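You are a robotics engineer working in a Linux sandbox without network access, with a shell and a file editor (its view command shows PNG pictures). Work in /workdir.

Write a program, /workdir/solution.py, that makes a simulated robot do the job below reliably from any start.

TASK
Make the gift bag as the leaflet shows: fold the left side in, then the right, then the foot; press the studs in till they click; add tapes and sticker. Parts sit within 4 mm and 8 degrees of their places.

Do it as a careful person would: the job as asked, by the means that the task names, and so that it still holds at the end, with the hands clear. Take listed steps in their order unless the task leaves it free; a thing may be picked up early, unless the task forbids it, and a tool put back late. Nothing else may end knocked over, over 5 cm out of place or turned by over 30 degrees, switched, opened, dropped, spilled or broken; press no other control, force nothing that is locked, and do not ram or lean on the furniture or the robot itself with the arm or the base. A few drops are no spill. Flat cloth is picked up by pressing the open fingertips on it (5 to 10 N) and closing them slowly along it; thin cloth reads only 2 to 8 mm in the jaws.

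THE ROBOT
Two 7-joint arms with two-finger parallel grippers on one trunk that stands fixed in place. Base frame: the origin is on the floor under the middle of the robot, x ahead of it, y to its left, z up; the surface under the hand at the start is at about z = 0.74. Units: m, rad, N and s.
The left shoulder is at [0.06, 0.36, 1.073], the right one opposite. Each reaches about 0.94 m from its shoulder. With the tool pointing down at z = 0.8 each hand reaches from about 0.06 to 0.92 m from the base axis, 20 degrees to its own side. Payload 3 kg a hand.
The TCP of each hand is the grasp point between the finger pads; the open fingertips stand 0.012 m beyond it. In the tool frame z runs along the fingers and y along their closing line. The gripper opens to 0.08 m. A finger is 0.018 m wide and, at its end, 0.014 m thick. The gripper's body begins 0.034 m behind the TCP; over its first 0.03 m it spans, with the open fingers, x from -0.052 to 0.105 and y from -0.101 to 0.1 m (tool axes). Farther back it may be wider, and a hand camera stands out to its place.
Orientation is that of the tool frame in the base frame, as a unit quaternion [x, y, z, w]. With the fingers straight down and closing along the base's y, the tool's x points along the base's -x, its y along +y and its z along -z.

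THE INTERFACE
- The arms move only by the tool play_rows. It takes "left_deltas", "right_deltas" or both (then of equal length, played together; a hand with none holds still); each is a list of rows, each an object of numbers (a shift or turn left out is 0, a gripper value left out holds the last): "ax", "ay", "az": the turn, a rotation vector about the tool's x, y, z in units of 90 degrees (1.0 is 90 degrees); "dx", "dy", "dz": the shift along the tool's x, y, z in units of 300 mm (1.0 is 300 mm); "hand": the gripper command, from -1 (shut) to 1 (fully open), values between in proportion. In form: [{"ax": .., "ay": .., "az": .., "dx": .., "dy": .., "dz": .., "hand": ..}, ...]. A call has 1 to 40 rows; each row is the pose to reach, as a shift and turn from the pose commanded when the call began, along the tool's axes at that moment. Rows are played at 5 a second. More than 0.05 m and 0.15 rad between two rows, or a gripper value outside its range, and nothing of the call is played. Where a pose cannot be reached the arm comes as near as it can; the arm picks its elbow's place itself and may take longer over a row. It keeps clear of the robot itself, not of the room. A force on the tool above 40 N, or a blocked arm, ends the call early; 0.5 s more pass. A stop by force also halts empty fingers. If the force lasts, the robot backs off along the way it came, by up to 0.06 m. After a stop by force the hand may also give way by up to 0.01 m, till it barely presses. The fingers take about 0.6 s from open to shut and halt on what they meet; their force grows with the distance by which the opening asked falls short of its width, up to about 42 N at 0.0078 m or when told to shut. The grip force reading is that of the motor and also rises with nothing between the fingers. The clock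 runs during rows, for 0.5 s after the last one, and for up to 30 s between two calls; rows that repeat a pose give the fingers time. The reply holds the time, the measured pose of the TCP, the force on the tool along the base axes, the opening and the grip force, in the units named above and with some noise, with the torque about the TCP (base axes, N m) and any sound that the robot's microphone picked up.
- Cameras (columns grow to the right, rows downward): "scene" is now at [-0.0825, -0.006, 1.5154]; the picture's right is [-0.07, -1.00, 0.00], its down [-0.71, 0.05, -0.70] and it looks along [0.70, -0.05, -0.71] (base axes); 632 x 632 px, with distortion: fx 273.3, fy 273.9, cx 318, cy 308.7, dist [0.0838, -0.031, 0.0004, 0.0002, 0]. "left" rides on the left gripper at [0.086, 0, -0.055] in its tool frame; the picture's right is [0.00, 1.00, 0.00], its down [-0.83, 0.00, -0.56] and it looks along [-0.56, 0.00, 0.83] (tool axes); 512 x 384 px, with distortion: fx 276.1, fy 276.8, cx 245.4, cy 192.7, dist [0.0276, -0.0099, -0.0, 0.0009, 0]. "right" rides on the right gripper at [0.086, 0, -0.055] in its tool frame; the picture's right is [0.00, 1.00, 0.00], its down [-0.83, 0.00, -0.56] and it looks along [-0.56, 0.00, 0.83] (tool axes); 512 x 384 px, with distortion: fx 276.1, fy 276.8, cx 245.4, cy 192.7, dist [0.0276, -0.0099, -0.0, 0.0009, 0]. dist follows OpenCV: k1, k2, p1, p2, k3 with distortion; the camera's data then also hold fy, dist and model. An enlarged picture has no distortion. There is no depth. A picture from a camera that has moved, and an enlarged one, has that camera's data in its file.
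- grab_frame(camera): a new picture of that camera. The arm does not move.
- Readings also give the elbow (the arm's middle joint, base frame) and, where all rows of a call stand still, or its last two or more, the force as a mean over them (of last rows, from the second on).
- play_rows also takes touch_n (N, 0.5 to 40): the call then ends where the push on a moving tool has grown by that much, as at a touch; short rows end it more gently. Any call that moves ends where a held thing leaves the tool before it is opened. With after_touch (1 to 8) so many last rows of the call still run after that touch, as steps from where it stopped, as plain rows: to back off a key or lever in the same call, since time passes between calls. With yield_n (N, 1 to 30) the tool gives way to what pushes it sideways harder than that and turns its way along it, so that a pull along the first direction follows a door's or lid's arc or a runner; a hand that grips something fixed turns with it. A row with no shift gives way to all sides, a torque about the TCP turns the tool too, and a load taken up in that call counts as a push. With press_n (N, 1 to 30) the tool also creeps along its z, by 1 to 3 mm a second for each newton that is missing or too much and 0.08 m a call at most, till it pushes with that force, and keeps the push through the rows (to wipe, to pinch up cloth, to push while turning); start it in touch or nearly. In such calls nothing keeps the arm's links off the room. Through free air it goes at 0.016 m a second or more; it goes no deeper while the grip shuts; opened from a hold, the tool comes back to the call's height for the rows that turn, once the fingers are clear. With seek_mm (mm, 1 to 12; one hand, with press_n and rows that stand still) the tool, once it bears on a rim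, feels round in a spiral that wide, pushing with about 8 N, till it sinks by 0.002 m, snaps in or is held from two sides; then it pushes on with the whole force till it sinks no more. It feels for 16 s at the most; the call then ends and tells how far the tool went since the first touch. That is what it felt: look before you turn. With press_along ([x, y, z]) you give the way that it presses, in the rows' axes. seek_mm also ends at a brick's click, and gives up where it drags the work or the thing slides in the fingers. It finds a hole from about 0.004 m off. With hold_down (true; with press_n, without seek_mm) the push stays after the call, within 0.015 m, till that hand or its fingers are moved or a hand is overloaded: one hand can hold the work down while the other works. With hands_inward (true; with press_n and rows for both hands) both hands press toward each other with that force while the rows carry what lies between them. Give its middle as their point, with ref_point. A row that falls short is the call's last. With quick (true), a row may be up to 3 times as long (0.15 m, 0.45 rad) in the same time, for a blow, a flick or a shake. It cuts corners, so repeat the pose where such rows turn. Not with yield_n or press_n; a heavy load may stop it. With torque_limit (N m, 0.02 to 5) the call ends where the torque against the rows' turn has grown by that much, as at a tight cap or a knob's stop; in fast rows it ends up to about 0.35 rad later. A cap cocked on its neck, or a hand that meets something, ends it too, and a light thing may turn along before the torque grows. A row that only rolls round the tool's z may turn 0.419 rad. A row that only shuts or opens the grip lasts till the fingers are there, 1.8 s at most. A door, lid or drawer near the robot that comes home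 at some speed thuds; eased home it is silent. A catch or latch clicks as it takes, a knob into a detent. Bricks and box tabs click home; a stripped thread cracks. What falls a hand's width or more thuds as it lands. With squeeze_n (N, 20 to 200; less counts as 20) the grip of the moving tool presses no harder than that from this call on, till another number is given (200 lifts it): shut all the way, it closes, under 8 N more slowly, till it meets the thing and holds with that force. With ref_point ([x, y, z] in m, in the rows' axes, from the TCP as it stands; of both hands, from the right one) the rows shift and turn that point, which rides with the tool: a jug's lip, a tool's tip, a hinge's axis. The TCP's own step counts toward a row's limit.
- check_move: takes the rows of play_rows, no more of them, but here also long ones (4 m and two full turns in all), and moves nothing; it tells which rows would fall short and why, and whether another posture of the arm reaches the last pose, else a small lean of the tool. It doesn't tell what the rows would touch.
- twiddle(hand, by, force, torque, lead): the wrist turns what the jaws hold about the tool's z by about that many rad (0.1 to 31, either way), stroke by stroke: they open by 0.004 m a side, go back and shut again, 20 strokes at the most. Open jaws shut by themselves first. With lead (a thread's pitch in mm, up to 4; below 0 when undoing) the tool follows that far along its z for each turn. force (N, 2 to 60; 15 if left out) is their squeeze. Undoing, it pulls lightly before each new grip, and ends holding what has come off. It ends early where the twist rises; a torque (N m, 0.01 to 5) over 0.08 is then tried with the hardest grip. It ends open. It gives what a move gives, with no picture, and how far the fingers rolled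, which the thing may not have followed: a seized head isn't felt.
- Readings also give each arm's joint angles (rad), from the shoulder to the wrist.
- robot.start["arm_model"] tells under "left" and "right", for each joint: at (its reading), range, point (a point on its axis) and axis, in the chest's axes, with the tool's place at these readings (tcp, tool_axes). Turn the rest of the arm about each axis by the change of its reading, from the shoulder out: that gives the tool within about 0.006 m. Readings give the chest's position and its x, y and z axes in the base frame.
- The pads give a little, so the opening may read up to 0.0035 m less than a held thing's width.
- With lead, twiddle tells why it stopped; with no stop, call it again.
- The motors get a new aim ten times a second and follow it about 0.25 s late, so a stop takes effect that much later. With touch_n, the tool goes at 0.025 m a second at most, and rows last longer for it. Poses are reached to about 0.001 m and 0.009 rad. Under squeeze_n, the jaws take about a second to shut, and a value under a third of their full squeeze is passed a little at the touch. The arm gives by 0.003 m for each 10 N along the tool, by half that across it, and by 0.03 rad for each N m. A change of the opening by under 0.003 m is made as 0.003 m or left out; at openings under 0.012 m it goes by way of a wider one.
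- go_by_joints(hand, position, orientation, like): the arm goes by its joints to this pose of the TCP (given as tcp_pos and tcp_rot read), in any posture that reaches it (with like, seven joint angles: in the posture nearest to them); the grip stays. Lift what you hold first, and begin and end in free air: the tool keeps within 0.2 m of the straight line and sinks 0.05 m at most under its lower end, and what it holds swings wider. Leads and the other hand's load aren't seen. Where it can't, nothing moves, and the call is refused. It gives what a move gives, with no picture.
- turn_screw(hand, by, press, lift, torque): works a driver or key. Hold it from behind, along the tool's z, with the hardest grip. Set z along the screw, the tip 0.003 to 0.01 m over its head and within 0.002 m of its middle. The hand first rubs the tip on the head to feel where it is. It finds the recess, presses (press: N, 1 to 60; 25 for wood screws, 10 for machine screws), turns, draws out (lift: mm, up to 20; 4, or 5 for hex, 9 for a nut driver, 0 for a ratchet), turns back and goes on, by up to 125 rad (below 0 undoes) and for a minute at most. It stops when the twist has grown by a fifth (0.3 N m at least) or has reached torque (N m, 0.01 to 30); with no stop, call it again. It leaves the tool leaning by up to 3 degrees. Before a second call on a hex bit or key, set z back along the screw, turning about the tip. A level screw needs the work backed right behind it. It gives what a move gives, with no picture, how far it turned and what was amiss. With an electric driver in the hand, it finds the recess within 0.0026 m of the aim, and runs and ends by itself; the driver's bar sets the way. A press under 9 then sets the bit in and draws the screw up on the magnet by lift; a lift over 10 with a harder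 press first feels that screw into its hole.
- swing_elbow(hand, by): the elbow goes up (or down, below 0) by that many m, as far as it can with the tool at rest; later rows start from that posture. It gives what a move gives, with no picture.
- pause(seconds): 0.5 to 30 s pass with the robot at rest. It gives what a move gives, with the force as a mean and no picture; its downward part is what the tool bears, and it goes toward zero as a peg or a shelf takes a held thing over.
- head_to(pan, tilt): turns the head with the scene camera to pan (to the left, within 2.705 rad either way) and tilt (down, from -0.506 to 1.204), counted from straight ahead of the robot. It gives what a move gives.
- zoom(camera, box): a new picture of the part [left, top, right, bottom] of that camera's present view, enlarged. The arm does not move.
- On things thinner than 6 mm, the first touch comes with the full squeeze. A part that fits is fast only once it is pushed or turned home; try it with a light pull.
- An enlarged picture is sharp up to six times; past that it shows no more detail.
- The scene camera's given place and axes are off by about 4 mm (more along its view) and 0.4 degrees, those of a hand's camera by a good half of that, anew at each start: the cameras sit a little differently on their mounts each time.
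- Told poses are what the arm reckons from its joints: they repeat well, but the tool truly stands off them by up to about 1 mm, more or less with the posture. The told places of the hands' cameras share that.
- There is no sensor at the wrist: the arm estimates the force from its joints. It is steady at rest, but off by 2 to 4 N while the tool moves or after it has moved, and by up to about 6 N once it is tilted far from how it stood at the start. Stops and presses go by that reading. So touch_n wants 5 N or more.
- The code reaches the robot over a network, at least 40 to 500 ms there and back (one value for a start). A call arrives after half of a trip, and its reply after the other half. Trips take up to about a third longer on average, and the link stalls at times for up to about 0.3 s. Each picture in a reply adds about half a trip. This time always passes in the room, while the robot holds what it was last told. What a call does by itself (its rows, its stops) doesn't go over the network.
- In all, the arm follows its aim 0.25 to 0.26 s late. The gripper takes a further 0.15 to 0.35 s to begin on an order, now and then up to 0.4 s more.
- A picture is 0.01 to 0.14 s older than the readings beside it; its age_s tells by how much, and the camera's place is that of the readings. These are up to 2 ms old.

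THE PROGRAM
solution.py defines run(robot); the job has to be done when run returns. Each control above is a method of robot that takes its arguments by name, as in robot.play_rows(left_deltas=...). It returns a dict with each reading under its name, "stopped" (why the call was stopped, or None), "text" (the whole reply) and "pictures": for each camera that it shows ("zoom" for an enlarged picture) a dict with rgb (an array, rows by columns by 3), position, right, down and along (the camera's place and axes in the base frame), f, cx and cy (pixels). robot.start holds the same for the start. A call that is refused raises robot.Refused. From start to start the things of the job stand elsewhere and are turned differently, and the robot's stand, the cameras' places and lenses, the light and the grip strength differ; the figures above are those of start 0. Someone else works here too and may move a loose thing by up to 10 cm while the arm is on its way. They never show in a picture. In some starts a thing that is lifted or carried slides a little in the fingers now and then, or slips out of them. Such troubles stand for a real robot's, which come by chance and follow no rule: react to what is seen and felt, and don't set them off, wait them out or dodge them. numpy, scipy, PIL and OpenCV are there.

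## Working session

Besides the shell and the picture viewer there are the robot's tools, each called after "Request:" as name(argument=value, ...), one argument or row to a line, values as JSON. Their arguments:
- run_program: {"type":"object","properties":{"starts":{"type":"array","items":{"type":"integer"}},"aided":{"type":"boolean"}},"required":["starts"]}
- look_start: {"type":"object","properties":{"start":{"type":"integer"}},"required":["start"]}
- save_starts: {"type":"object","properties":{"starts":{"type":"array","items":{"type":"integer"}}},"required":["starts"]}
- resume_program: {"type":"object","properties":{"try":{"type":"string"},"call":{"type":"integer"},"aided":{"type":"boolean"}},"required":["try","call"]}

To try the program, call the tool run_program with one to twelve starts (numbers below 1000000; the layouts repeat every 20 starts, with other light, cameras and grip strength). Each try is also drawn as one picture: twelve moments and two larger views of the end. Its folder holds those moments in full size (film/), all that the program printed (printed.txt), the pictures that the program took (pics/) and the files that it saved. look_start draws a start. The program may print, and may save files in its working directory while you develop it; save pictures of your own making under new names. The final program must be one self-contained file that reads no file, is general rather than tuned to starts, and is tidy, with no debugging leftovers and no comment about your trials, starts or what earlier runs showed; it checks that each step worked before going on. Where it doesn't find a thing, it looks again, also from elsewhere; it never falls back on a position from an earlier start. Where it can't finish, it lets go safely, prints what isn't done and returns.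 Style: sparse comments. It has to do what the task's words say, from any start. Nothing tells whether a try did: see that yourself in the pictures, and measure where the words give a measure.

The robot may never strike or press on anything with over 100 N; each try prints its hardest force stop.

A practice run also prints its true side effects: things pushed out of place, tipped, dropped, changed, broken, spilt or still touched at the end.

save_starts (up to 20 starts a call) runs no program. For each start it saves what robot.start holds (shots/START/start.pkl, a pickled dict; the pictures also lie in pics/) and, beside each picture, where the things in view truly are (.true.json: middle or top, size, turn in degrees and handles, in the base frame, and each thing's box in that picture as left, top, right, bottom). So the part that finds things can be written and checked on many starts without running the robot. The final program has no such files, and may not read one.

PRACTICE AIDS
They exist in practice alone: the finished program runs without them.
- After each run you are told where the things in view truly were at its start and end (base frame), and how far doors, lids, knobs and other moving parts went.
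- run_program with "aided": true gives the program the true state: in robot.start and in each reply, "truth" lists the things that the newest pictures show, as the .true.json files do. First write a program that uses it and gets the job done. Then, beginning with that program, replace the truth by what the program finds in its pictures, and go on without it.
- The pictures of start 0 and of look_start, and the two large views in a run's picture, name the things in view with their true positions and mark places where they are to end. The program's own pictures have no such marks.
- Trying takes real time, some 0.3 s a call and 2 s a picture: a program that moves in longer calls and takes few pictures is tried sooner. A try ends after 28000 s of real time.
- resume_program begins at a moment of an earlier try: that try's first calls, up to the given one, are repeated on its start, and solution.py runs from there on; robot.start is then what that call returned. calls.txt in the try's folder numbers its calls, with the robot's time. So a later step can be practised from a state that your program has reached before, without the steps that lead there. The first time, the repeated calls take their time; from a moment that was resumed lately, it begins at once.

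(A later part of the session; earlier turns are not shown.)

```bash
cd /workdir; ls; cmp solution.py /tmp/final_141.py && echo same; wc -l src/*; ls runs | tail -15
```

```text
build.sh
crop.py
dev
devlib.py
ed.py
elb.py
fx.py
ins.py
lab.py
last.sh
lg.sh
mont.py
pic.py
picio.py
pics
py.sh
rel.py
resume.py
runs
shots
sm.sh
solution.py
src
st.sh
start0
t
tab.py
tab2.py
same
  171 src/10_math.py
  194 src/20_view.py
  210 src/30_sheet.py
  146 src/35_parts.py
  239 src/40_arm.py
  232 src/50_table.py
  191 src/55_loose.py
  122 src/60_fold.py
   98 src/70_studs.py
  197 src/80_tapes.py
   52 src/90_job.py
 1852 total
140_start185
140_start190
140_start199
140_start201
140_start209
141_start210
141_start211
141_start212
141_start213
141_start214
141_start215
141_start216
141_start217
141_start218
141_start219
```

```bash
cd /workdir; ls runs/141_start211; cat runs/141_start211/printed.txt; cat runs/141_start211/calls.txt | cut -c1-200 | tail -150
```

```text
calls.txt
film
film.png
pics
printed.txt
solution.py
setting stud 2: the stud doesn't click
setting stud 3: no loose stud is to be seen
setting stud 3: no loose stud is to be seen
setting stud 3: no loose stud is to be seen
setting stud 3: no loose stud is to be seen
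setting stud 3: no loose stud is to be seen
setting stud 3: no loose stud is to be seen
Not done: setting stud 3; laying the first tape; smoothing the first tape; laying the second tape; smoothing the second tape; laying the sticker; smoothing the sticker; leaving the bag on the table
367 563.4 s grab_frame
368 568.6 s play_rows
369 568.6 s grab_frame
370 573.8 s play_rows
371 573.9 s grab_frame
372 578.2 s play_rows
373 578.4 s grab_frame
374 582.7 s play_rows
375 582.8 s grab_frame
376 587.2 s play_rows
377 587.3 s zoom
378 588.9 s zoom
379 589.1 s zoom
380 590.6 s zoom
381 593.8 s play_rows
382 593.9 s grab_frame
383 599.0 s play_rows
384 599.2 s grab_frame
385 604.3 s play_rows
386 604.4 s grab_frame
387 609.6 s play_rows
388 609.7 s grab_frame
389 614.8 s play_rows
390 615.1 s grab_frame
391 619.8 s play_rows
392 619.9 s grab_frame
393 624.7 s play_rows
394 624.9 s grab_frame
395 629.6 s play_rows
396 629.7 s grab_frame
397 634.5 s play_rows
398 634.6 s grab_frame
399 639.7 s play_rows
400 639.8 s grab_frame
401 644.9 s play_rows
402 645.0 s grab_frame
403 650.2 s play_rows
404 650.3 s grab_frame
405 655.4 s play_rows
406 655.5 s grab_frame
407 659.9 s play_rows
408 660.0 s grab_frame
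409 664.4 s play_rows
410 664.5 s grab_frame
411 668.9 s play_rows
412 669.0 s zoom
413 670.5 s zoom
414 670.8 s zoom
415 672.4 s zoom
416 675.5 s play_rows
417 675.6 s grab_frame
418 680.8 s play_rows
419 680.9 s grab_frame
420 686.0 s play_rows
421 686.1 s grab_frame
422 691.3 s play_rows
423 691.4 s grab_frame
424 696.6 s play_rows
425 696.6 s grab_frame
426 701.4 s play_rows
427 701.5 s grab_frame
428 706.3 s play_rows
429 706.4 s grab_frame
430 711.1 s play_rows
431 711.2 s grab_frame
432 716.0 s play_rows
433 716.1 s grab_frame
434 721.3 s play_rows
435 721.5 s grab_frame
436 726.7 s play_rows
437 726.8 s grab_frame
438 731.9 s play_rows
439 732.0 s grab_frame
440 737.2 s play_rows
441 737.3 s grab_frame
442 741.7 s play_rows
443 741.8 s grab_frame
444 746.1 s play_rows
445 746.2 s grab_frame
446 750.5 s play_rows
447 750.7 s zoom
448 752.1 s zoom
449 752.4 s zoom
450 753.9 s zoom
451 757.1 s play_rows
452 757.2 s grab_frame
453 762.4 s play_rows
454 762.5 s grab_frame
455 767.6 s play_rows
456 767.7 s grab_frame
457 772.9 s play_rows
458 773.0 s grab_frame
459 778.2 s play_rows
460 778.3 s grab_frame
461 783.0 s play_rows
462 783.1 s grab_frame
463 787.8 s play_rows
464 787.9 s grab_frame
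465 792.7 s play_rows
466 792.8 s grab_frame
467 797.5 s play_rows
468 797.6 s grab_frame
469 802.8 s play_rows
470 802.9 s grab_frame
471 808.1 s play_rows
472 808.2 s grab_frame
473 813.3 s play_rows
474 813.4 s grab_frame
475 818.5 s play_rows
476 818.6 s grab_frame
477 823.0 s play_rows
478 823.2 s grab_frame
479 827.6 s play_rows
480 827.7 s grab_frame
481 832.1 s play_rows
482 832.2 s zoom
483 833.7 s zoom
484 834.0 s zoom
485 835.5 s zoom
486 838.6 s play_rows
487 838.7 s grab_frame
488 843.9 s play_rows
489 844.0 s grab_frame
490 849.2 s play_rows
491 849.3 s grab_frame
492 854.4 s play_rows
493 854.5 s grab_frame
494 859.6 s play_rows
495 859.7 s grab_frame
496 864.5 s play_rows
497 864.6 s grab_frame
498 869.3 s play_rows
499 869.4 s grab_frame
500 874.2 s play_rows
501 874.3 s grab_frame
502 879.0 s play_rows
503 879.1 s grab_frame
504 884.4 s play_rows
505 884.5 s grab_frame
506 889.6 s play_rows
507 889.8 s grab_frame
508 894.9 s play_rows
509 895.0 s grab_frame
510 900.2 s play_rows
511 900.2 s grab_frame
512 904.6 s play_rows
513 904.7 s grab_frame
514 909.0 s play_rows
515 909.1 s grab_frame
516 913.5 s play_rows
```

```bash
cd /workdir
cat src/70_studs.py src/55_loose.py src/90_job.py
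```

```text
# ---------------------------------------------------------------- setting the studs

class StudSetter(Folder):
    """Stands studs upright and presses them into their sockets."""

    def __init__(self, robot):
        super().__init__(robot)
        self.sought = []

    def find_stud(self):
        """The place of a loose stud; where the head shows none, the hand's camera looks round."""
        if not self.studs:
            self.survey()
        for u, v in product((-0.25, 0.0, -0.42, 0.22), (0.0, 0.12)):
            if self.studs:
                break
            for view in self.looks(self.left, self.sheet.at(u, v), 0.32, (-1.3, 1.3), width=WIDE):
                self.note_studs(view, 0.2)
        if not self.studs:
            raise Trouble("no loose stud is to be seen")
        foot = self.sheet.at(*STUD_PLACES[0])

        def cost(place):
            return apart(place, foot) + sum(apart(place, tried) < 0.02 for tried in self.sought)

        self.sought.append(min(self.studs, key=cost))
        return self.sought[-1]

    def fetch_stud(self, seat):
        """Ends with a stud held straight, pin down."""
        place = self.find_stud()
        for _ in range(7):
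            stud = self.examine(place)
            self.pick(stud, seat if stud.tilt < rad(7) else DEEP)
            if stud.tilt < rad(7) and abs(self.grip_pitch) < 0.05:
                return
            place = self.set_aside()
        raise Trouble("the stud won't stand upright")

    def stud_pose(self, place, head):
        """The pose in which the pin of a stud, with its head at that point of the tool, meets a socket."""
        return placing(head, pointing(self.sheet.yaw + np.pi / 2), self.sheet.at(*place, 0.0107))

    def stud_needs(self):
        hands = [(self.left, self.stud_pose(place, Z * DEEP), STUD_WIDTH) for place in STUD_PLACES]
        return [self.sheet], hands, self.sheet.inner_corners(0.9)

    def sight_foot(self, place):
        """Finds the bag anew from above a socket. The gap under the foot blurs its outline, so the print tells v."""
        view = self.picture(self.picker.side)
        self.refit([view])
        sheet = self.sheet
        fold = sheet.points(FOOT_FLAP, np.array([(0.0, place[0] + side) for side in np.linspace(-0.02, 0.02, 21)]))
        self.sheet = sheet.moved(sheet.centre - sheet.v * view.edge_miss(view.vivid, fold, -sheet.v), sheet.yaw)
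        return view

    def push_home(self, touch):
        """Pushes on a stud, harder by steps, till it clicks."""
        arm, clicks, depth = self.picker, self.rig.clicks, 0.007
        arm.move(touch + Z * 0.014, touch + Z * 0.003, step=0.003)
        idle = arm.load
        with suppress(Trouble):
            while self.rig.clicks == clicks and depth < 0.02 and arm.load - idle < 34:
                arm.move(touch + Z * -depth, step=0.002)
                depth += 0.002
        arm.move(touch + Z * -0.001, step=0.004)
        if self.rig.clicks == clicks:
            raise Trouble("the stud doesn't click")

    def stand_in_socket(self, place):
        """Leaves the held stud standing in a socket, with the shut fingertips over it."""
        arm, touch = self.picker, self.stud_pose(place, self.held.centre)
        arm.move(touch + Z * 0.014, touch + Z * -0.0005, step=0.002)
        self.release_stud(0.03)
        view, head = self.sight_foot(place), self.sheet.at(*place, 0.013)
        if not any(apart(spot, head) < 0.006 for spot, _ in gold_patches(view, head[2], 0.4)):
            raise Trouble("the stud doesn't stand in its socket")
        arm.grip(0.0)

    def set_stud(self, place):
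        """The first stud stays in the jaws till it clicks, or the foot would spring up and throw it."""
        self.make_room(self.stud_needs)
        self.fetch_stud(DEEP if self.filled else PROUD)
        self.carry(self.stud_pose(place, self.held.centre) + Z * 0.018)
        self.sight_foot(place)
        if not self.holds_stud():
            raise Trouble("the stud slipped out")
        if self.filled:
            self.stand_in_socket(place)
        self.push_home(self.stud_pose(place, self.held.centre if self.held else Z * (TIP + 0.005)))
        self.filled.append(place)
        self.sheet = self.sheet.bent(FOOT_FLAP, np.pi)
        if self.held:
            self.release_stud()
        else:
            self.picker.lift()


# ---------------------------------------------------------------- loose studs

STUD_WIDTH = 0.024
# How far beyond the TCP a stud's head sits: as deep in the jaws as the table allows, or proud of the fingertips.
DEEP, PROUD = 0.0045, 0.008


class Tidier(Workplace):
    """Takes up loose studs and makes room round the sheet."""

    def __init__(self, robot):
        super().__init__(robot)
        self.picker, self.held, self.grip_pitch = self.left, None, 0.0

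    def examine(self, near):
        """Looks closely at a stud from two sides or more, with the hand that is to take it."""
        above = placing(Z * TIP, pointing(), near)
        arm = self.picker = self.left if self.left.slack(above) > min(0.03, self.right.slack(above)) else self.right
        self.studs = [place for place in self.studs if apart(place, near) > 0.012] + [near]
        views, places, screens = [], [], self.sheet.boxes()[:PANEL_FACE] + list(self.fixtures.values())
        for _ in self.viewpoints(arm, near, 0.19, arm.sign * np.array([0.0, -1.3, 1.3, -2.5]), STUD_WIDTH):
            view = self.picture(arm.side, rings(near, 0.04), 0.04)
            found = [place for place, _ in gold_patches(view, near[2], 0.4) if apart(place, near) < 0.035]
            if found:
                views, places = views[-2:] + [view], places[-2:] + [min(found, key=lambda place: apart(place, near))]
                near = self.studs[-1] = crossing([view.eye.at for view in views], places, near)
                stud = fit_stud(views, near, screens) if len(views) > 1 else None
                if stud:
                    self.studs[-1] = stud.centre
                    return self.at_rest(stud)
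            elif depth_in(self.table, near) < 0 or clearance(screens, near[None]) > 0.04:
                break
        self.free_from_sheet(Stud(near))
        raise Trouble("the stud isn't to be seen there")

    def at_rest(self, stud):
        """Rounds a stud's tilt and height to those at which it can lie on a level."""
        tilt = min(RESTING_TILTS, key=lambda tilt: abs(tilt - stud.tilt))
        if abs(tilt - stud.tilt) > rad(13) or self.on_flap(stud):
            return stud
        stud = Stud(stud.centre, Z * np.cos(tilt) + heading(azimuth(stud.axis)) * np.sin(tilt))
        floor = self.table_z + 0.001 * (depth_in(self.sheet.faces()[PANEL_FACE], stud.centre) > 0)
        rise = stud.centre[2] - stud.extent(-Z) - floor
        return Stud(stud.centre - Z * rise * (abs(rise) < 0.0025), stud.axis)

    def on_flap(self, stud):
        spots = [(box, box.pose.local(stud.centre) * (1, 1, np.sign(np.cos(angle))))
                 for box, angle in zip(self.sheet.boxes(), self.sheet.angles)]
        return any(np.all((spot > box.low + 0.002 * Z) & (spot < box.high + 0.012 * Z)) for box, spot in spots)

    def grasp_plan(self, stud, seat, askew=False):
        """The best pose in which to take a stud by its head, and the room left. Held askew, it can only be moved."""
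        arm, lying = self.picker, azimuth(-stud.axis)
        if abs(stud.axis[2]) > 0.999:
            yaws = [(yaw, 0.0005 * abs(yaw)) for yaw in arm.sign * np.arange(-30, 13) * np.pi / 24]
        elif askew:
            yaws = [(lying + twist, 0.004 * abs(np.sin(2 * twist))) for twist in np.arange(48) * np.pi / 24]
        else:
            yaws = [(lying, 0.0), (lying + np.pi, 0.005)]
        cloud = np.vstack([self.obstacles(but=stud.centre), surface(self.sheet.boxes()[:PANEL_FACE], 0.006)])
        offsets = cloud - stud.centre
        cloud = cloud[(offsets[:, 2] > seat - 0.0108) & (np.linalg.norm(offsets, axis=1) < 0.25)]
        # The wrist can turn a fallen stud farthest if it takes it off the middle and with the camera low.
        best_across = -0.004 * (stud.tilt > rad(20) and not askew)
        best_pitch = rad(-15) * (stud.tilt > rad(60) and not askew)
        options, pitches = [], rad([0, -8, 8, -15, 15, -24, 24])
        for (yaw, penalty), pitch, across in product(yaws, pitches, (-0.004, -0.0025, 0, 0.0025, 0.004)):
            below = stud.extent(-Z) - 0.0009 - (0.009 + np.sign(pitch) * across) * abs(np.sin(pitch))
            depth = max(seat, TIP - below / np.cos(pitch))
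            penalty += 0.02 * abs(pitch - best_pitch) + 0.6 * abs(across - best_across) + (depth - seat)
            options.append((penalty, placing((across, 0, depth), pointing(yaw, pitch), stud.centre)))
        best, least = None, np.inf
        for penalty, pose in sorted(options, key=lambda option: option[0]):
            if penalty < least and arm.can_turn(pose):
                boxes = hand_boxes(pose, STUD_WIDTH) + hand_boxes(pose + pose.axes[:, 2] * -0.02, STUD_WIDTH)
                room = min(arm.slack(pose), clearance(boxes, cloud))
                cost = penalty + np.interp(room, (-1.0, 0.002, 0.008), (4.0, 0.005, 0.0))
                if cost < least:
                    best, least = (pose, room), cost
        if best is None:
            raise Trouble("the hand can't turn to the stud")
        return best

    def pick(self, stud, seat=DEEP):
        pose, room = self.grasp_plan(stud, seat)
        if room < 0.001 and self.free_from_sheet(stud):
            stud = self.examine(stud.centre)
            pose, room = self.grasp_plan(stud, seat)
        if room < 0.001:
            pose, room = self.grasp_plan(stud, seat, askew=True)
        if room < -0.003:
            raise Trouble("there is no room for the hand at the stud")
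        arm, back = self.picker, -pose.axes[:, 2]
        self.travel(arm, pose + back * 0.055, STUD_WIDTH, 0.06)
        view = self.picture(arm.side, margin=0.02)
        if not any(apart(place, stud.centre) < 0.005 for place, _ in gold_patches(view, stud.centre[2], 0.3)):
            raise Trouble("the stud has gone")
        arm.move(pose + back * 0.015, step=0.02 if room > 0.005 else 0.005)
        idle = arm.load
        arm.move(pose, step=0.0025)
        if arm.load - idle > 9.0:
            raise Trouble("the fingers bear on something beside the stud")
        arm.grip(0.0)
        self.studs = [place for place in self.studs if apart(place, stud.centre) > 0.012]
        self.held, self.grip_pitch = Stud(pose.local(stud.centre), stud.axis @ pose.axes), np.arcsin(pose.axes[2, 0])
        arm.lift(back, 0.05 if room < 0.005 or self.on_flap(stud) else 0.008)
        if not self.holds_stud():
            raise Trouble("the fingers missed the stud")
        if self.on_flap(stud) and not self.sheet_in_place(arm):
            arm.move(pose, step=0.006)
            self.release_stud()
            raise Trouble("the stud is caught in the flap")

    def carry(self, pose):
        """Takes the held stud to a pose, low over the table so that it can't fall far."""
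        self.rig.travel({self.picker: pose}, self.everything(), self.table_z + 0.025, {}, 0.011)

    def release_stud(self, rise=0.05):
        self.picker.grip(STUD_WIDTH)
        self.held = None
        self.picker.lift(Z, rise)

    def holds_stud(self):
        if not 0.008 < self.picker.width < 0.018:
            self.held = None
        return self.held is not None

    def free_from_sheet(self, stud):
        """Drags the sheet off a stud that it hides or crowds. Tells whether it did."""
        if depth_in(self.sheet.faces()[PANEL_FACE], stud.centre) > -0.02 or stud.centre[2] > self.table_z + 0.013:
            return False
        column = rings(stud.centre, 0.02, np.arange(5) / 100, 12)
        shift, _, room = self.free_shift(self.obstacles(), [self.sheet], [], self.sheet.inner_corners(0.5), column)
        if room > 0.005 or not shift.any():
            return False
        self.drag(shift)
        return True

    def set_aside(self):
        """Sets the held stud down on a free spot, as upright as the wrist can bring it. Gives the spot."""
        arm, held = self.picker, self.held
        upright = wrap(np.arctan2(held.axis[0], -held.axis[2]), rad(30))
        pitches = [pitch for pitch in upright - RESTING_TILTS if rad(-33) < pitch < rad(75)]
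        pitch = min(pitches[0], rad(52)) if pitches and abs(held.axis[1]) < 0.15 else self.grip_pitch
        axes = pointing(arm.sign * np.pi / 2 if pitch > rad(26) else 0.0, pitch)
        height = self.table_z + Stud(Z, axes @ held.axis).extent(-Z)
        cloud, holder = self.everything(), self.fixtures.get("stud holder")
        remote = max(self.sheet.centre[1] + 0.3, holder.pose.at[1] + 0.07 if holder else 0.0)

        def cost(spot):
            pose = placing(held.centre, axes, spot)
            room = min(nearest(cloud, spot) - 0.035, depth_in(self.table, spot) - 0.08, arm.slack(pose) - 0.03,
                       clearance(hand_boxes(pose, STUD_WIDTH), cloud))
            cramp = 30 * max(0.015 - room, 0.0) + (not arm.can_turn(pose))
            return apart(spot, arm.aim.at) + 3 * max(remote - spot[1], 0.0) + cramp

        spot = min(grid(np.arange(0.36, 0.8, 0.02), np.arange(0.1, 0.45, 0.02), [height]), key=cost)
        pose = placing(held.centre, axes, spot)
        self.carry(pose + Z * 0.009)
        with suppress(Trouble):
            arm.move(pose + Z * -0.005, step=0.0015, touch_n=7.0)
        self.release_stud()
        self.studs.append(spot)
        return self.studs[-1]

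    def make_room(self, needs):
        """Clears studs away and drags the sheet till `needs()`, the last arguments of free_shift, are met."""
        for _ in range(10):
            faces = self.sheet.faces()
            crowding = [place for place in self.studs if max(depth_in(face, place) for face in faces) > -0.02]
            crowding.sort(key=lambda place: apart(place, self.sheet.centre))
            if not crowding:
                shift, cost, room = self.free_shift(self.obstacles(), *needs())
                if room > 0.01:
                    return
                if self.studs and cost > self.free_shift(self.fixed(), *needs())[1] + 0.08:
                    crowding = sorted(self.studs, key=lambda place: -self.free_shift(
                        np.vstack([self.fixed(), Stud(place).points()]), *needs())[1])
                elif np.linalg.norm(shift) > 0.008:
                    self.drag(shift)
                elif room > 0.002:
                    return
                else:
                    break
            if crowding:
                self.pick(self.examine(crowding[0]))
                self.set_aside()
                self.survey()
        raise Trouble("there is no room round the sheet")


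# ---------------------------------------------------------------- the job

class BagMaker(Labeller):
    """Takes the leaflet's steps in their order."""

    def steps(self):
        yield "finding the sheet", self.calibrate
        for flap, name in enumerate(FLAP_NAMES):
            yield f"folding the {name}", self.finish_flap, flap
        for number, place in enumerate(STUD_PLACES, 1):
            yield f"setting stud {number}", self.set_stud, place
        for label in LABELS:
            yield f"laying the {label.name}", self.lay, label
            yield f"smoothing the {label.name}", self.smooth, label
        yield "leaving the bag on the table", self.make_room, lambda: ([self.sheet], [], self.sheet.inner_corners(0.8))

    def recover(self):
        """Lets go safely and gets both hands clear."""
        for arm in self.rig.arms:
            if arm.aim.at[2] < self.table_z + 0.08:
                arm.lift()
        if self.holds_stud():
            self.set_aside()
        self.park(self.rig.arms)

    def attempt(self, name, step, *arguments):
        """Tries a step some times, with a fresh look after each setback. Tells whether it was done."""
        for setbacks in range(6):
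            try:
                if setbacks:
                    self.recover()
                    self.survey()
                step(*arguments)
                return True
            except (Trouble, np.linalg.LinAlgError, cv2.error) as trouble:
                print(f"{name}: {trouble}")
        return False

    def make(self):
        """Does the steps till one fails. Gives what isn't done."""
        steps = list(self.steps())
        while steps and self.attempt(*steps[0]):
            steps.pop(0)
        undone = self.flaws + [step[0] for step in steps]
        return undone if self.attempt("getting clear", self.recover) else undone + ["getting clear"]


def run(robot):
    undone = BagMaker(robot).make()
    print("Not done: " + "; ".join(undone) if undone else "The gift bag is made.")
```

```bash
cd /workdir; cat src/50_table.py src/40_arm.py
```

```text
# ---------------------------------------------------------------- keeping track of the table

GAZES = ((0.0, 0.9), (0.0, 0.75), (0.25, 0.9), (-0.25, 0.9))


class Workplace:
    """Knows where things lie, looks at them, and moves the hands among them."""

    def __init__(self, robot):
        self.rig = Rig(robot)
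        self.left, self.right = self.rig.arms
        self.table_z, self.table, self.overview = TABLE_Z, None, None
        self.sheet, self.fixtures, self.studs = None, {}, []
        self.unsure_flap, self.filled, self.carrying = None, [], set()

    def fixed(self):
        """Points on the fixtures, on the strips' free ends and on the wall behind the table."""
        boxes = list(self.fixtures.values())
        if "tape holder" in self.fixtures:
            boxes.append(Box(self.fixtures["tape holder"].pose, (-0.052, -0.08, RACK_TOP), (0.052, 0.08, RACK_TOP)))
        back = self.table[:, 0].max() + 0.01
        wall = Box(Pose(Z * self.table_z, np.eye(3)), (back, -0.7, 0.0), (back, 0.7, 0.45))
        return np.vstack([box.points(0.012) for box in boxes] + [wall.points(0.04)])

    def obstacles(self, but=None):
        studs = [Stud(place).points() for place in self.studs if but is None or apart(place, but) > 0.012]
        return np.vstack([self.fixed()] + studs)

    def bag_boxes(self, sheet):
        frame = Pose(sheet.centre, np.c_[sheet.u, sheet.v, Z])
        heads = [Box(frame, (u - 0.007, v - 0.007, 0), (u + 0.007, v + 0.007, 0.015)) for u, v in self.filled]
        return sheet.boxes() + heads

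    def everything(self):
        if self.sheet is None:
            return NO_POINTS
        return np.vstack([self.obstacles(), surface(self.bag_boxes(self.sheet))])

    def travel(self, arm, goal, width=None, low=0.07):
        """Takes one hand to a pose while the other rests."""
        other = self.left if arm is self.right else self.right
        self.park([other])
        self.rig.travel({arm: goal}, self.everything(), self.table_z + low, {arm: width})

    def park(self, arms):
        goals = {arm: arm.rest for arm in arms if np.linalg.norm(arm.aim.at - arm.rest.at) > 0.005}
        try:
            if goals:
                self.rig.travel(goals, self.everything(), self.table_z + (0.1 if self.sheet else 0.36), {})
        except OutOfReach:
            # A cramped arm gets home by its joints, if it is high enough for that.
            if min(arm.aim.at[2] for arm in goals) < self.table_z + 0.09:
                raise
        for arm in goals:
            arm.settle()

    def picture(self, camera, around=None, margin=0.0):
        """A view in which all that lies farther than a margin beyond the table is hidden."""
        view = self.rig.picture(camera, around)
        rows, columns = np.indices(view.hidden.shape)[:, ::4, ::4]
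        ground = view.meet(view.rays(np.dstack([columns, rows]).astype(float)), self.table_z)
        beyond = (depth_in(self.table, ground) < -margin).reshape(rows.shape).astype(np.uint8)
        view.hidden |= cv2.resize(beyond, view.hidden.shape[::-1], interpolation=cv2.INTER_NEAREST) > 0
        return view

    def survey(self):
        """Parks the hands and maps the table with the head's camera; the head turns if something is missing."""
        self.park(self.rig.arms)
        for gaze in GAZES:
            self.rig.turn_head(gaze)
            view = self.overview = self.rig.picture("scene", WORK_AREA)
            if self.locate_table(view) and self.locate_sheet(view) and self.locate_fixtures(view):
                break
        else:
            raise Trouble("the sheet or the tape holder isn't to be seen")
        self.studs = []
        self.note_studs(view, 0.3)
        if len(self.studs) + len(self.filled) < len(STUD_PLACES):
            corners = grid(self.sheet.centre[0] + np.array([-0.15, 0.15]), (-0.2, 0.48), [self.table_z])
            self.note_studs(self.picture("scene", corners), 0.15)

    def locate_table(self, view):
        table = find_table(view, self.table_z)
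        if table is not None:
            self.table = table
            view.hidden |= ~view.cover([table], 1)
        return table is not None

    def locate_fixtures(self, view):
        unseen = view.hidden
        view.hidden = unseen | view.cover(self.sheet.faces(), 2)
        for name in FIXTURES:
            box = find_fixture(view, name, self.table_z, self.fixtures.get(name))
            if box:
                self.fixtures[name] = box
                view.hidden |= view.cover([box.points()], 1)
        view.hidden = unseen
        return "tape holder" in self.fixtures

    def locate_sheet(self, view):
        flap = self.unsure_flap
        if self.sheet is None:
            middle = np.r_[WORK_AREA.mean(0)[:2], self.table_z + 0.001]
            searches = [([Sheet([*middle, yaw, *OPEN_ANGLES]) for yaw in (-np.pi / 2, np.pi / 2)], 0.5, np.pi / 2)]
        else:
            states = [self.sheet]
            if flap is not None:
                states = [self.sheet.bent(flap, angle) for angle in (OPEN_ANGLES[flap], 1.8, 2.55, 3.05)]
            searches = [(states, 0.13, 0.56), (states, 0.45, 1.2)]
        for guesses, span, swing in searches:
            sheet, share = find_sheet(view, guesses, span, swing)
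            if flap is not None:
                sheet, share = fit_sheet([view], read_angle(view, sheet, flap))
            if share > 0.4:
                self.sheet = sheet
                return True
        return False

    def note_studs(self, view, least):
        """Adds the loose studs that a view shows."""
        printed = [box for name, box in self.fixtures.items() if name != "tape holder"]
        for place, patch in gold_patches(view, self.table_z + 0.009, least):
            # An empty socket glints like a small stud.
            sockets = STUD_PLACES if stud_share(view, place, patch) < 0.35 else self.filled
            known = self.studs + [self.sheet.at(u, v) for u, v in sockets]
            if (depth_in(self.table, place) > 0 and all(apart(place, spot) > 0.015 for spot in known)
                    and not any(box.blocks(view.eye.at, place[None], -0.002)[0] for box in printed)):
                self.studs.append(place)

    def viewpoint(self, arm, target, distance, yaw, taken=()):
        """A free pose near that yaw from which the hand's camera has the target in its middle, or None."""
        cloud = self.everything()
        for change, pitch, factor in sorted(product((0, -0.25, 0.25, -0.5, 0.5), (0, -0.2, 0.2, -0.4), (1.0, 1.2)),
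                                            key=lambda option: abs(option[0]) + abs(option[1]) + option[2]):
            pose = placing(CAMERA.world(Z * distance * factor), pointing(yaw + change, pitch), target)
            if (arm.slack(pose) > 0.02 and arm.can_turn(pose) and clearance(hand_boxes(pose, WIDE), cloud) > 0.02
                    and all(abs(wrap(yaw + change - other)) > 0.6 for other in taken)):
                return pose
        return None

    def viewpoints(self, arm, target, distance, yaws, width=None):
        """Takes a hand in turn to each side of a target that it can get to."""
        taken = []
        for yaw in yaws:
            pose = self.viewpoint(arm, target, distance, yaw, taken)
            if pose is not None:
                self.travel(arm, pose, width)
                taken.append(arm.yaw(pose))
                yield pose

    def looks(self, arm, *arguments, **options):
        return (self.picture(arm.side) for _ in self.viewpoints(arm, *arguments, **options))

    def calibrate(self):
        """Finds how the three cameras sit and how high the table is, by looking at the sheet from all sides."""
        self.survey()
        sheet = self.sheet
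        views = [self.picture("scene", np.vstack(sheet.faces()) + 0.2 * (np.vstack(sheet.faces()) - sheet.centre))]
        for arm in self.rig.arms:
            views += self.looks(arm, sheet.centre, 0.3, arm.sign * np.array([-1.2, 0.0, 1.2]), width=WIDE)
        mounts, sheet, shares = fit_mounts(views, sheet)
        if len(mounts) < 3 or min(shares) < 0.45:
            raise Trouble("the views of the sheet don't agree")
        self.rig.mounts, self.sheet, self.table_z = mounts, sheet, sheet.centre[2] - 0.001

    def sheet_in(self, views, reaches):
        """The sheet as close views show it against the bare table, or None."""
        for view in views:
            view.hidden |= view.cover([box.points(0.04) for box in self.fixtures.values()], 6)
        sheet, share = fit_sheet(views, self.sheet, reaches)
        return sheet if share > 0.45 else None

    def refit(self, views):
        sheet = self.sheet_in(views, (0.012, 0.005, 0.0025))
        if sheet is None:
            raise Trouble("the sheet isn't where it was")
        self.sheet = sheet

    def sheet_in_place(self, arm):
        seen = self.sheet_in([self.picture(arm.side)], (0.005, 0.0025))
        return seen is not None and apart(seen.centre, self.sheet.centre) < 0.006

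    def confirm_sheet(self, arm):
        if not self.sheet_in_place(arm):
            raise Trouble("the sheet has moved")

    def free_shift(self, cloud, sheets, hands, supports, clutter=NO_POINTS):
        """The shortest shift of the sheet that leaves room for a step. Gives it, its cost, and the room as things are.

        The step takes the sheet through `sheets` and the arms through `hands` (arm, pose, width).
        The `supports` have to stay on the table, and the sheet also clear of the `clutter`.
        """
        crowd = np.vstack([cloud, clutter])
        own, swept = self.bag_boxes(self.sheet), [box for sheet in sheets for box in self.bag_boxes(sheet)]
        tools = [box for _, pose, width in hands for box in hand_boxes(pose, width)]

        def room(shift, floor):
            reach = [arm.slack(pose + shift) for arm, pose, _ in hands]
            margin = min(reach + [depth_in(self.table, supports + shift).min() - 0.01])
            for boxes, points in ((swept, crowd - shift), (tools, cloud - shift)):
                for box in boxes:
                    if margin < floor:
                        return margin
                    margin = min(margin, box.gap(points))
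            return margin

        best, least = np.zeros(3), np.inf
        snug = min(clearance(own, cloud), 0.004) - 0.001
        for shift in sorted(grid(range(-20, 21), range(-30, 31), [0]) / 100, key=np.linalg.norm):
            length = np.linalg.norm(shift)
            if length > least:
                break
            cost = length + 12 * max(0.022 - room(shift, 0.022 - (least - length) / 12), 0.0)
            if cost < least and all(clearance(own, cloud - shift * part) >= snug for part in (0.15, 0.3, 0.5, 0.75)):
                best, least = shift, cost
        return best, least, room(np.zeros(3), -1.0)

    def drag(self, shift):
        """Slides the sheet along the table under shut fingertips."""
        layers = 0.0013 * np.sum(self.sheet.angles > 2.0)
        touch = placing(Z * TIP, pointing(), self.sheet.at(0, -0.005, layers))
        arm = max((arm for arm in self.rig.arms if arm not in self.carrying),
                  key=lambda arm: min(arm.slack(touch), arm.slack(touch + shift)))
        self.travel(arm, touch + Z * 0.09, 0.0)
        self.refit([self.picture(arm.side)])
        arm.press(touch, 15.0)
        arm.move(arm.aim + shift * 1.08, step=0.005)
        arm.lift()
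        self.sheet = self.sheet.moved(self.sheet.centre + shift, self.sheet.yaw)
        self.survey()


# ---------------------------------------------------------------- the robot

TIP = 0.012
WIDE = 0.08
WRIST = -0.207 * Z
ELBOW_LIMIT = -0.5
REST_JOINTS = (0.1, -0.59, -0.38, 2.52, -0.22, 1.18, -0.13)


def pointing(yaw=0.0, pitch=0.0, roll=0.0):
    """Tool axes with the fingers down. At no yaw the camera is on the robot's side; pitch raises it."""
    return turn(Z * yaw) @ np.diag([-1.0, 1.0, -1.0]) @ turn(Y * pitch) @ turn(X * roll)


def placing(point, axes, target):
    """The pose that brings a point of the tool to a target."""
    return Pose(target - axes @ np.asarray(point, float), axes)


def hand_boxes(pose, width):
    """The fingers (the first four boxes), the body, the camera and the wrist."""
    fingers = [((-half, side * width / 2, near), (half, side * (width / 2 + thick), far)) for side in (-1, 1)
               for half, thick, near, far in ((0.009, 0.014, -0.012, TIP), (0.011, 0.027, -0.034, -0.012))]
    body = [((-0.033, -0.102, -0.11), (0.033, 0.102, -0.034)), ((-0.052, -0.102, -0.11), (0.0, 0.102, -0.044)),
            ((0.0, -0.035, -0.11), (0.106, 0.035, -0.034)), ((-0.06, -0.06, -0.26), (0.06, 0.06, -0.11))]
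    return [Box(pose, low, high) for low, high in fingers + body]


def surface(boxes, spacing=0.012):
    return np.vstack([box.points(spacing) for box in boxes])


def between(start, way, step):
    """Poses along straight legs, at most `step` apart."""
    poses = []
    for a, b in zip([start] + way, way):
        twist = a.turn_to(b)
        count = int(max(np.linalg.norm(b.at - a.at) / step, np.linalg.norm(twist) / min(0.14, 20 * step)) + 0.999) or 1
        poses += [Pose(a.at + (b.at - a.at) * k / count, a.axes @ turn(twist * k / count)) for k in range(1, count + 1)]
    return poses


class Arm:
    def __init__(self, rig, side, sign):
        self.rig, self.side, self.sign = rig, side, sign
        self.shoulder = np.array([0.06, 0.36 * sign, 1.073])
        self.rest = Pose((0.42, 0.48 * sign, 1.1), pointing())
        self.aim = self.pose

    def read(self, name):
        return self.rig.readings[f"{self.side}_{name}"]

    @property
    def pose(self):
        return Pose(self.read("tcp_pos"), Rotation.from_quat(self.read("tcp_rot")).as_matrix())

    @property
    def width(self):
        return self.read("width")

    @property
    def load(self):
        return self.read("contact_force")[2]

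    def solids(self, camera):
        """Points round each part of the arm that can come before a camera."""
        hand = [box.points(0.04) for box in hand_boxes(self.pose, self.width)]
        if camera == self.side:
            return hand[:4]
        ball = 0.085 * np.array([unit(corner) for corner in product((-1, 0, 1), repeat=3)])
        joints = self.shoulder, np.array(self.read("elbow")), self.pose.world(WRIST)
        return hand + [np.vstack([a + ball, b + ball]) for a, b in zip(joints, joints[1:])]

    def raise_elbow(self):
        self.rig.call("swing_elbow", hand=self.side, by=0.15)

    def settle(self):
        """Brings the elbow of a resting arm back over its shoulder, out of the head's view."""
        if np.abs(np.subtract(self.read("joint angles"), REST_JOINTS)).max() > 0.45:
            orientation = Rotation.from_matrix(self.rest.axes).as_quat().tolist()
            try:
                self.rig.call("go_by_joints", hand=self.side, position=self.rest.at.tolist(), orientation=orientation,
                              like=list(REST_JOINTS))
            except Trouble:
                self.raise_elbow()
            self.aim = self.pose

    def yaw(self, pose):
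        """The hand's turn about the vertical, within the range that its wrist has."""
        _, _, z, w = Rotation.from_matrix(pose.axes @ pointing().T).as_quat()
        return wrap(2 * np.arctan2(z, w), -1.22 * self.sign)

    def span(self, pose):
        x, y, z = pose.local(self.shoulder) - WRIST
        return np.hypot(np.hypot(x, y) - 0.088, z)

    def slack(self, pose):
        """How far the wrist is from the limits of its reach; from the near one, also with the hand lifted."""
        return min(0.715 - self.span(pose), self.span(pose) - 0.185, self.span(pose + Z * 0.1) - 0.185)

    def can_turn(self, pose):
        return -3.45 < self.sign * (self.yaw(pose) - azimuth(pose.world(WRIST) - self.shoulder)) < 1.9

    def row(self, pose, width):
        numbers = np.r_[self.aim.local(pose.at) / 0.3, self.aim.turn_to(pose) / (np.pi / 2)]
        row = dict(zip(("dx", "dy", "dz", "ax", "ay", "az"), numbers.tolist()))
        return row if width is None else {**row, "hand": float(2 * width / WIDE - 1)}

    def move(self, *way, step=0.045, width=None, **options):
        self.rig.play({self: list(way)}, step, {self: width}, **options)

    def grip(self, width):
        self.move(self.aim, width=width)

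    def lift(self, back=Z, distance=0.05):
        self.move(self.aim + back * 0.3 * distance, self.aim + back * distance, step=0.012)

    def press(self, touch, force):
        """Comes down to a pose in which the tool just touches, and bears on it with about that force."""
        self.move(self.aim + Z * (touch.at[2] + 0.005 - self.aim.at[2]), step=0.012)
        idle, depth = self.load, 0.0
        self.move(touch + Z * 0.001, step=0.002)
        while self.load - idle < force - 2.0:
            if depth > 0.018:
                raise Trouble("the hand finds nothing to press on")
            depth += np.clip(0.00014 * (force - self.load + idle), 0.0008, 0.0022)
            self.move(touch + Z * -depth, step=0.0012)

    def outward(self, pose):
        return heading(azimuth(pose.world(WRIST) - self.shoulder))

    def skirting(self, start, goal):
        """The way between two poses. It bends outward where the wrist would pass too near the shoulder."""
        yaws = self.yaw(start), self.yaw(goal)
        axes = pointing(np.mean(yaws)) if abs(yaws[1] - yaws[0]) > 2.0 else start.axes @ turn(start.turn_to(goal) / 2)
        middle = Pose((start.at + goal.at) / 2, axes)
        bends = {bulge: [middle + self.outward(middle) * bulge, goal] for bulge in 0.03 * np.arange(5)}
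        spans = {bulge: min(map(self.span, [start] + between(start, bend, 0.04))) for bulge, bend in bends.items()}
        return [start] + bends[max(bends, key=lambda bulge: min(spans[bulge], 0.22) - 0.05 * bulge)]

    def route(self, goal, cloud, low, margin):
        """A way to a pose that keeps a margin from the obstacles, and at least at height `low`."""
        start = self.aim
        if apart(start.at, goal.at) < 0.02 and np.linalg.norm(start.turn_to(goal)) < 0.2:
            return [goal]

        def room(poses):
            return min(clearance(hand_boxes(pose, self.width), cloud) for pose in poses)

        wanted = min(margin, room([start, goal]) - 0.002)
        for top in low + margin * np.array([0, 1, 2, 3, 4, 6, 8, 11]):
            way = self.skirting(*[pose + Z * max(top - pose.at[2], 0.0) for pose in (start, goal)])
            if room(between(way[0], way[1:], margin)) >= wanted:
                break
        return way + [goal]


class Rig:
    """The robot's calls, with the latest readings and how the cameras sit."""

    def __init__(self, robot):
        self.robot, self.readings, self.clicks = robot, robot.start, 0
        self.arms = self.left, self.right = Arm(self, "left", 1), Arm(self, "right", -1)
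        self.mounts = {camera: np.zeros(6) for camera in ("left", "right", "scene")}
        self.tints, self.gaze = {}, None
        self.lenses = {camera: View(robot.start["pictures"][camera], camera, np.zeros(6)) for camera in self.mounts}

    def call(self, name, **arguments):
        try:
            reply = getattr(self.robot, name)(**arguments)
        except self.robot.Refused as refusal:
            raise Trouble(f"{name} was refused: {refusal}") from None
        if "left_tcp_pos" in reply:
            self.readings = reply
        sounds = [line for line in reply["text"].splitlines() if line.startswith("heard")]
        self.clicks += any("snap" in line or "click" in line for line in sounds)
        return reply

    def safe_rows(self):
        """How many rows the right arm may travel before its elbow could have drifted out into the shelves."""
        if self.right.read("elbow")[1] < ELBOW_LIMIT + 0.07:
            self.right.raise_elbow()
        return max(int((self.right.read("elbow")[1] - ELBOW_LIMIT) / 0.035), 2)

    def play(self, ways, step, widths, wary=False, **options):
        """Moves hands along their ways. A hand's width is one for all rows, or one for each."""
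        tracks = {arm: between(arm.aim, way, step) for arm, way in ways.items()}
        openings = {arm: np.atleast_1d(widths.get(arm)) for arm in ways}
        length, numbers = max(map(len, tracks.values())), range(0)
        while numbers.stop < length:
            numbers = range(numbers.stop, min(numbers.stop + (self.safe_rows() if wary else 40), length))
            rows = {f"{arm.side}_deltas": [arm.row(nth(track, k), nth(openings[arm], k)) for k in numbers]
                    for arm, track in tracks.items()}
            reply = self.call("play_rows", **rows, **options)
            short = "out of reach" in reply["text"] or "robot's body" in (reply["stopped"] or "")
            for arm, track in tracks.items():
                arm.aim = arm.pose if short or reply["stopped"] else nth(track, numbers[-1])
            if short:
                raise OutOfReach("a pose is out of reach")
            if reply["stopped"]:
                raise Trouble(reply["stopped"])

    def travel(self, goals, cloud, low, widths, margin=0.025):
        """Takes hands through free air and checks that they got there."""
        for limit in (0.0025, 0.005, 0.005, 0.005):
            ways = {arm: arm.route(goal, cloud, low, margin) for arm, goal in goals.items()}
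            with suppress(OutOfReach):
                self.play(ways, 1.8 * margin, widths, wary=self.right in ways)
            goals = {arm: goal for arm, goal in goals.items() if arm.pose.distance(goal) > limit}
            if not goals:
                return
            for arm in goals:
                arm.aim = arm.pose
        raise OutOfReach("a hand doesn't get to its place")

    def turn_head(self, gaze):
        if gaze != self.gaze:
            self.call("head_to", pan=gaze[0], tilt=gaze[1])
            self.gaze, self.lenses["scene"] = gaze, self.picture("scene")

    def picture(self, camera, around=None):
        """A new view, enlarged round some points if they are given. What the arms cover is hidden in it."""
        if around is None:
            picture = self.call("grab_frame", camera=camera)["pictures"][camera]
        else:
            lens = self.lenses[camera]
            if camera != "scene":
                around = lens.told.world(CAMERA.local(getattr(self, camera).pose.local(around)))
            pixels, size = lens.project(around), np.array(lens.hidden.shape[::-1])
            half = size * np.clip(np.max(np.ptp(pixels, axis=0) / size), 0.17, 0.99) / 2
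            middle = np.clip((pixels.min(0) + pixels.max(0)) / 2, half, size - half)
            box = np.r_[middle - half, middle + half].astype(int).tolist()
            picture = self.call("zoom", camera=camera, box=box)["pictures"]["zoom"]
        view = View(picture, camera, self.mounts[camera], self.tints.get(camera))
        self.tints.setdefault(camera, view.tint)
        view.hidden = view.cover([solid for arm in self.arms for solid in arm.solids(camera)], 4)
        return view
```

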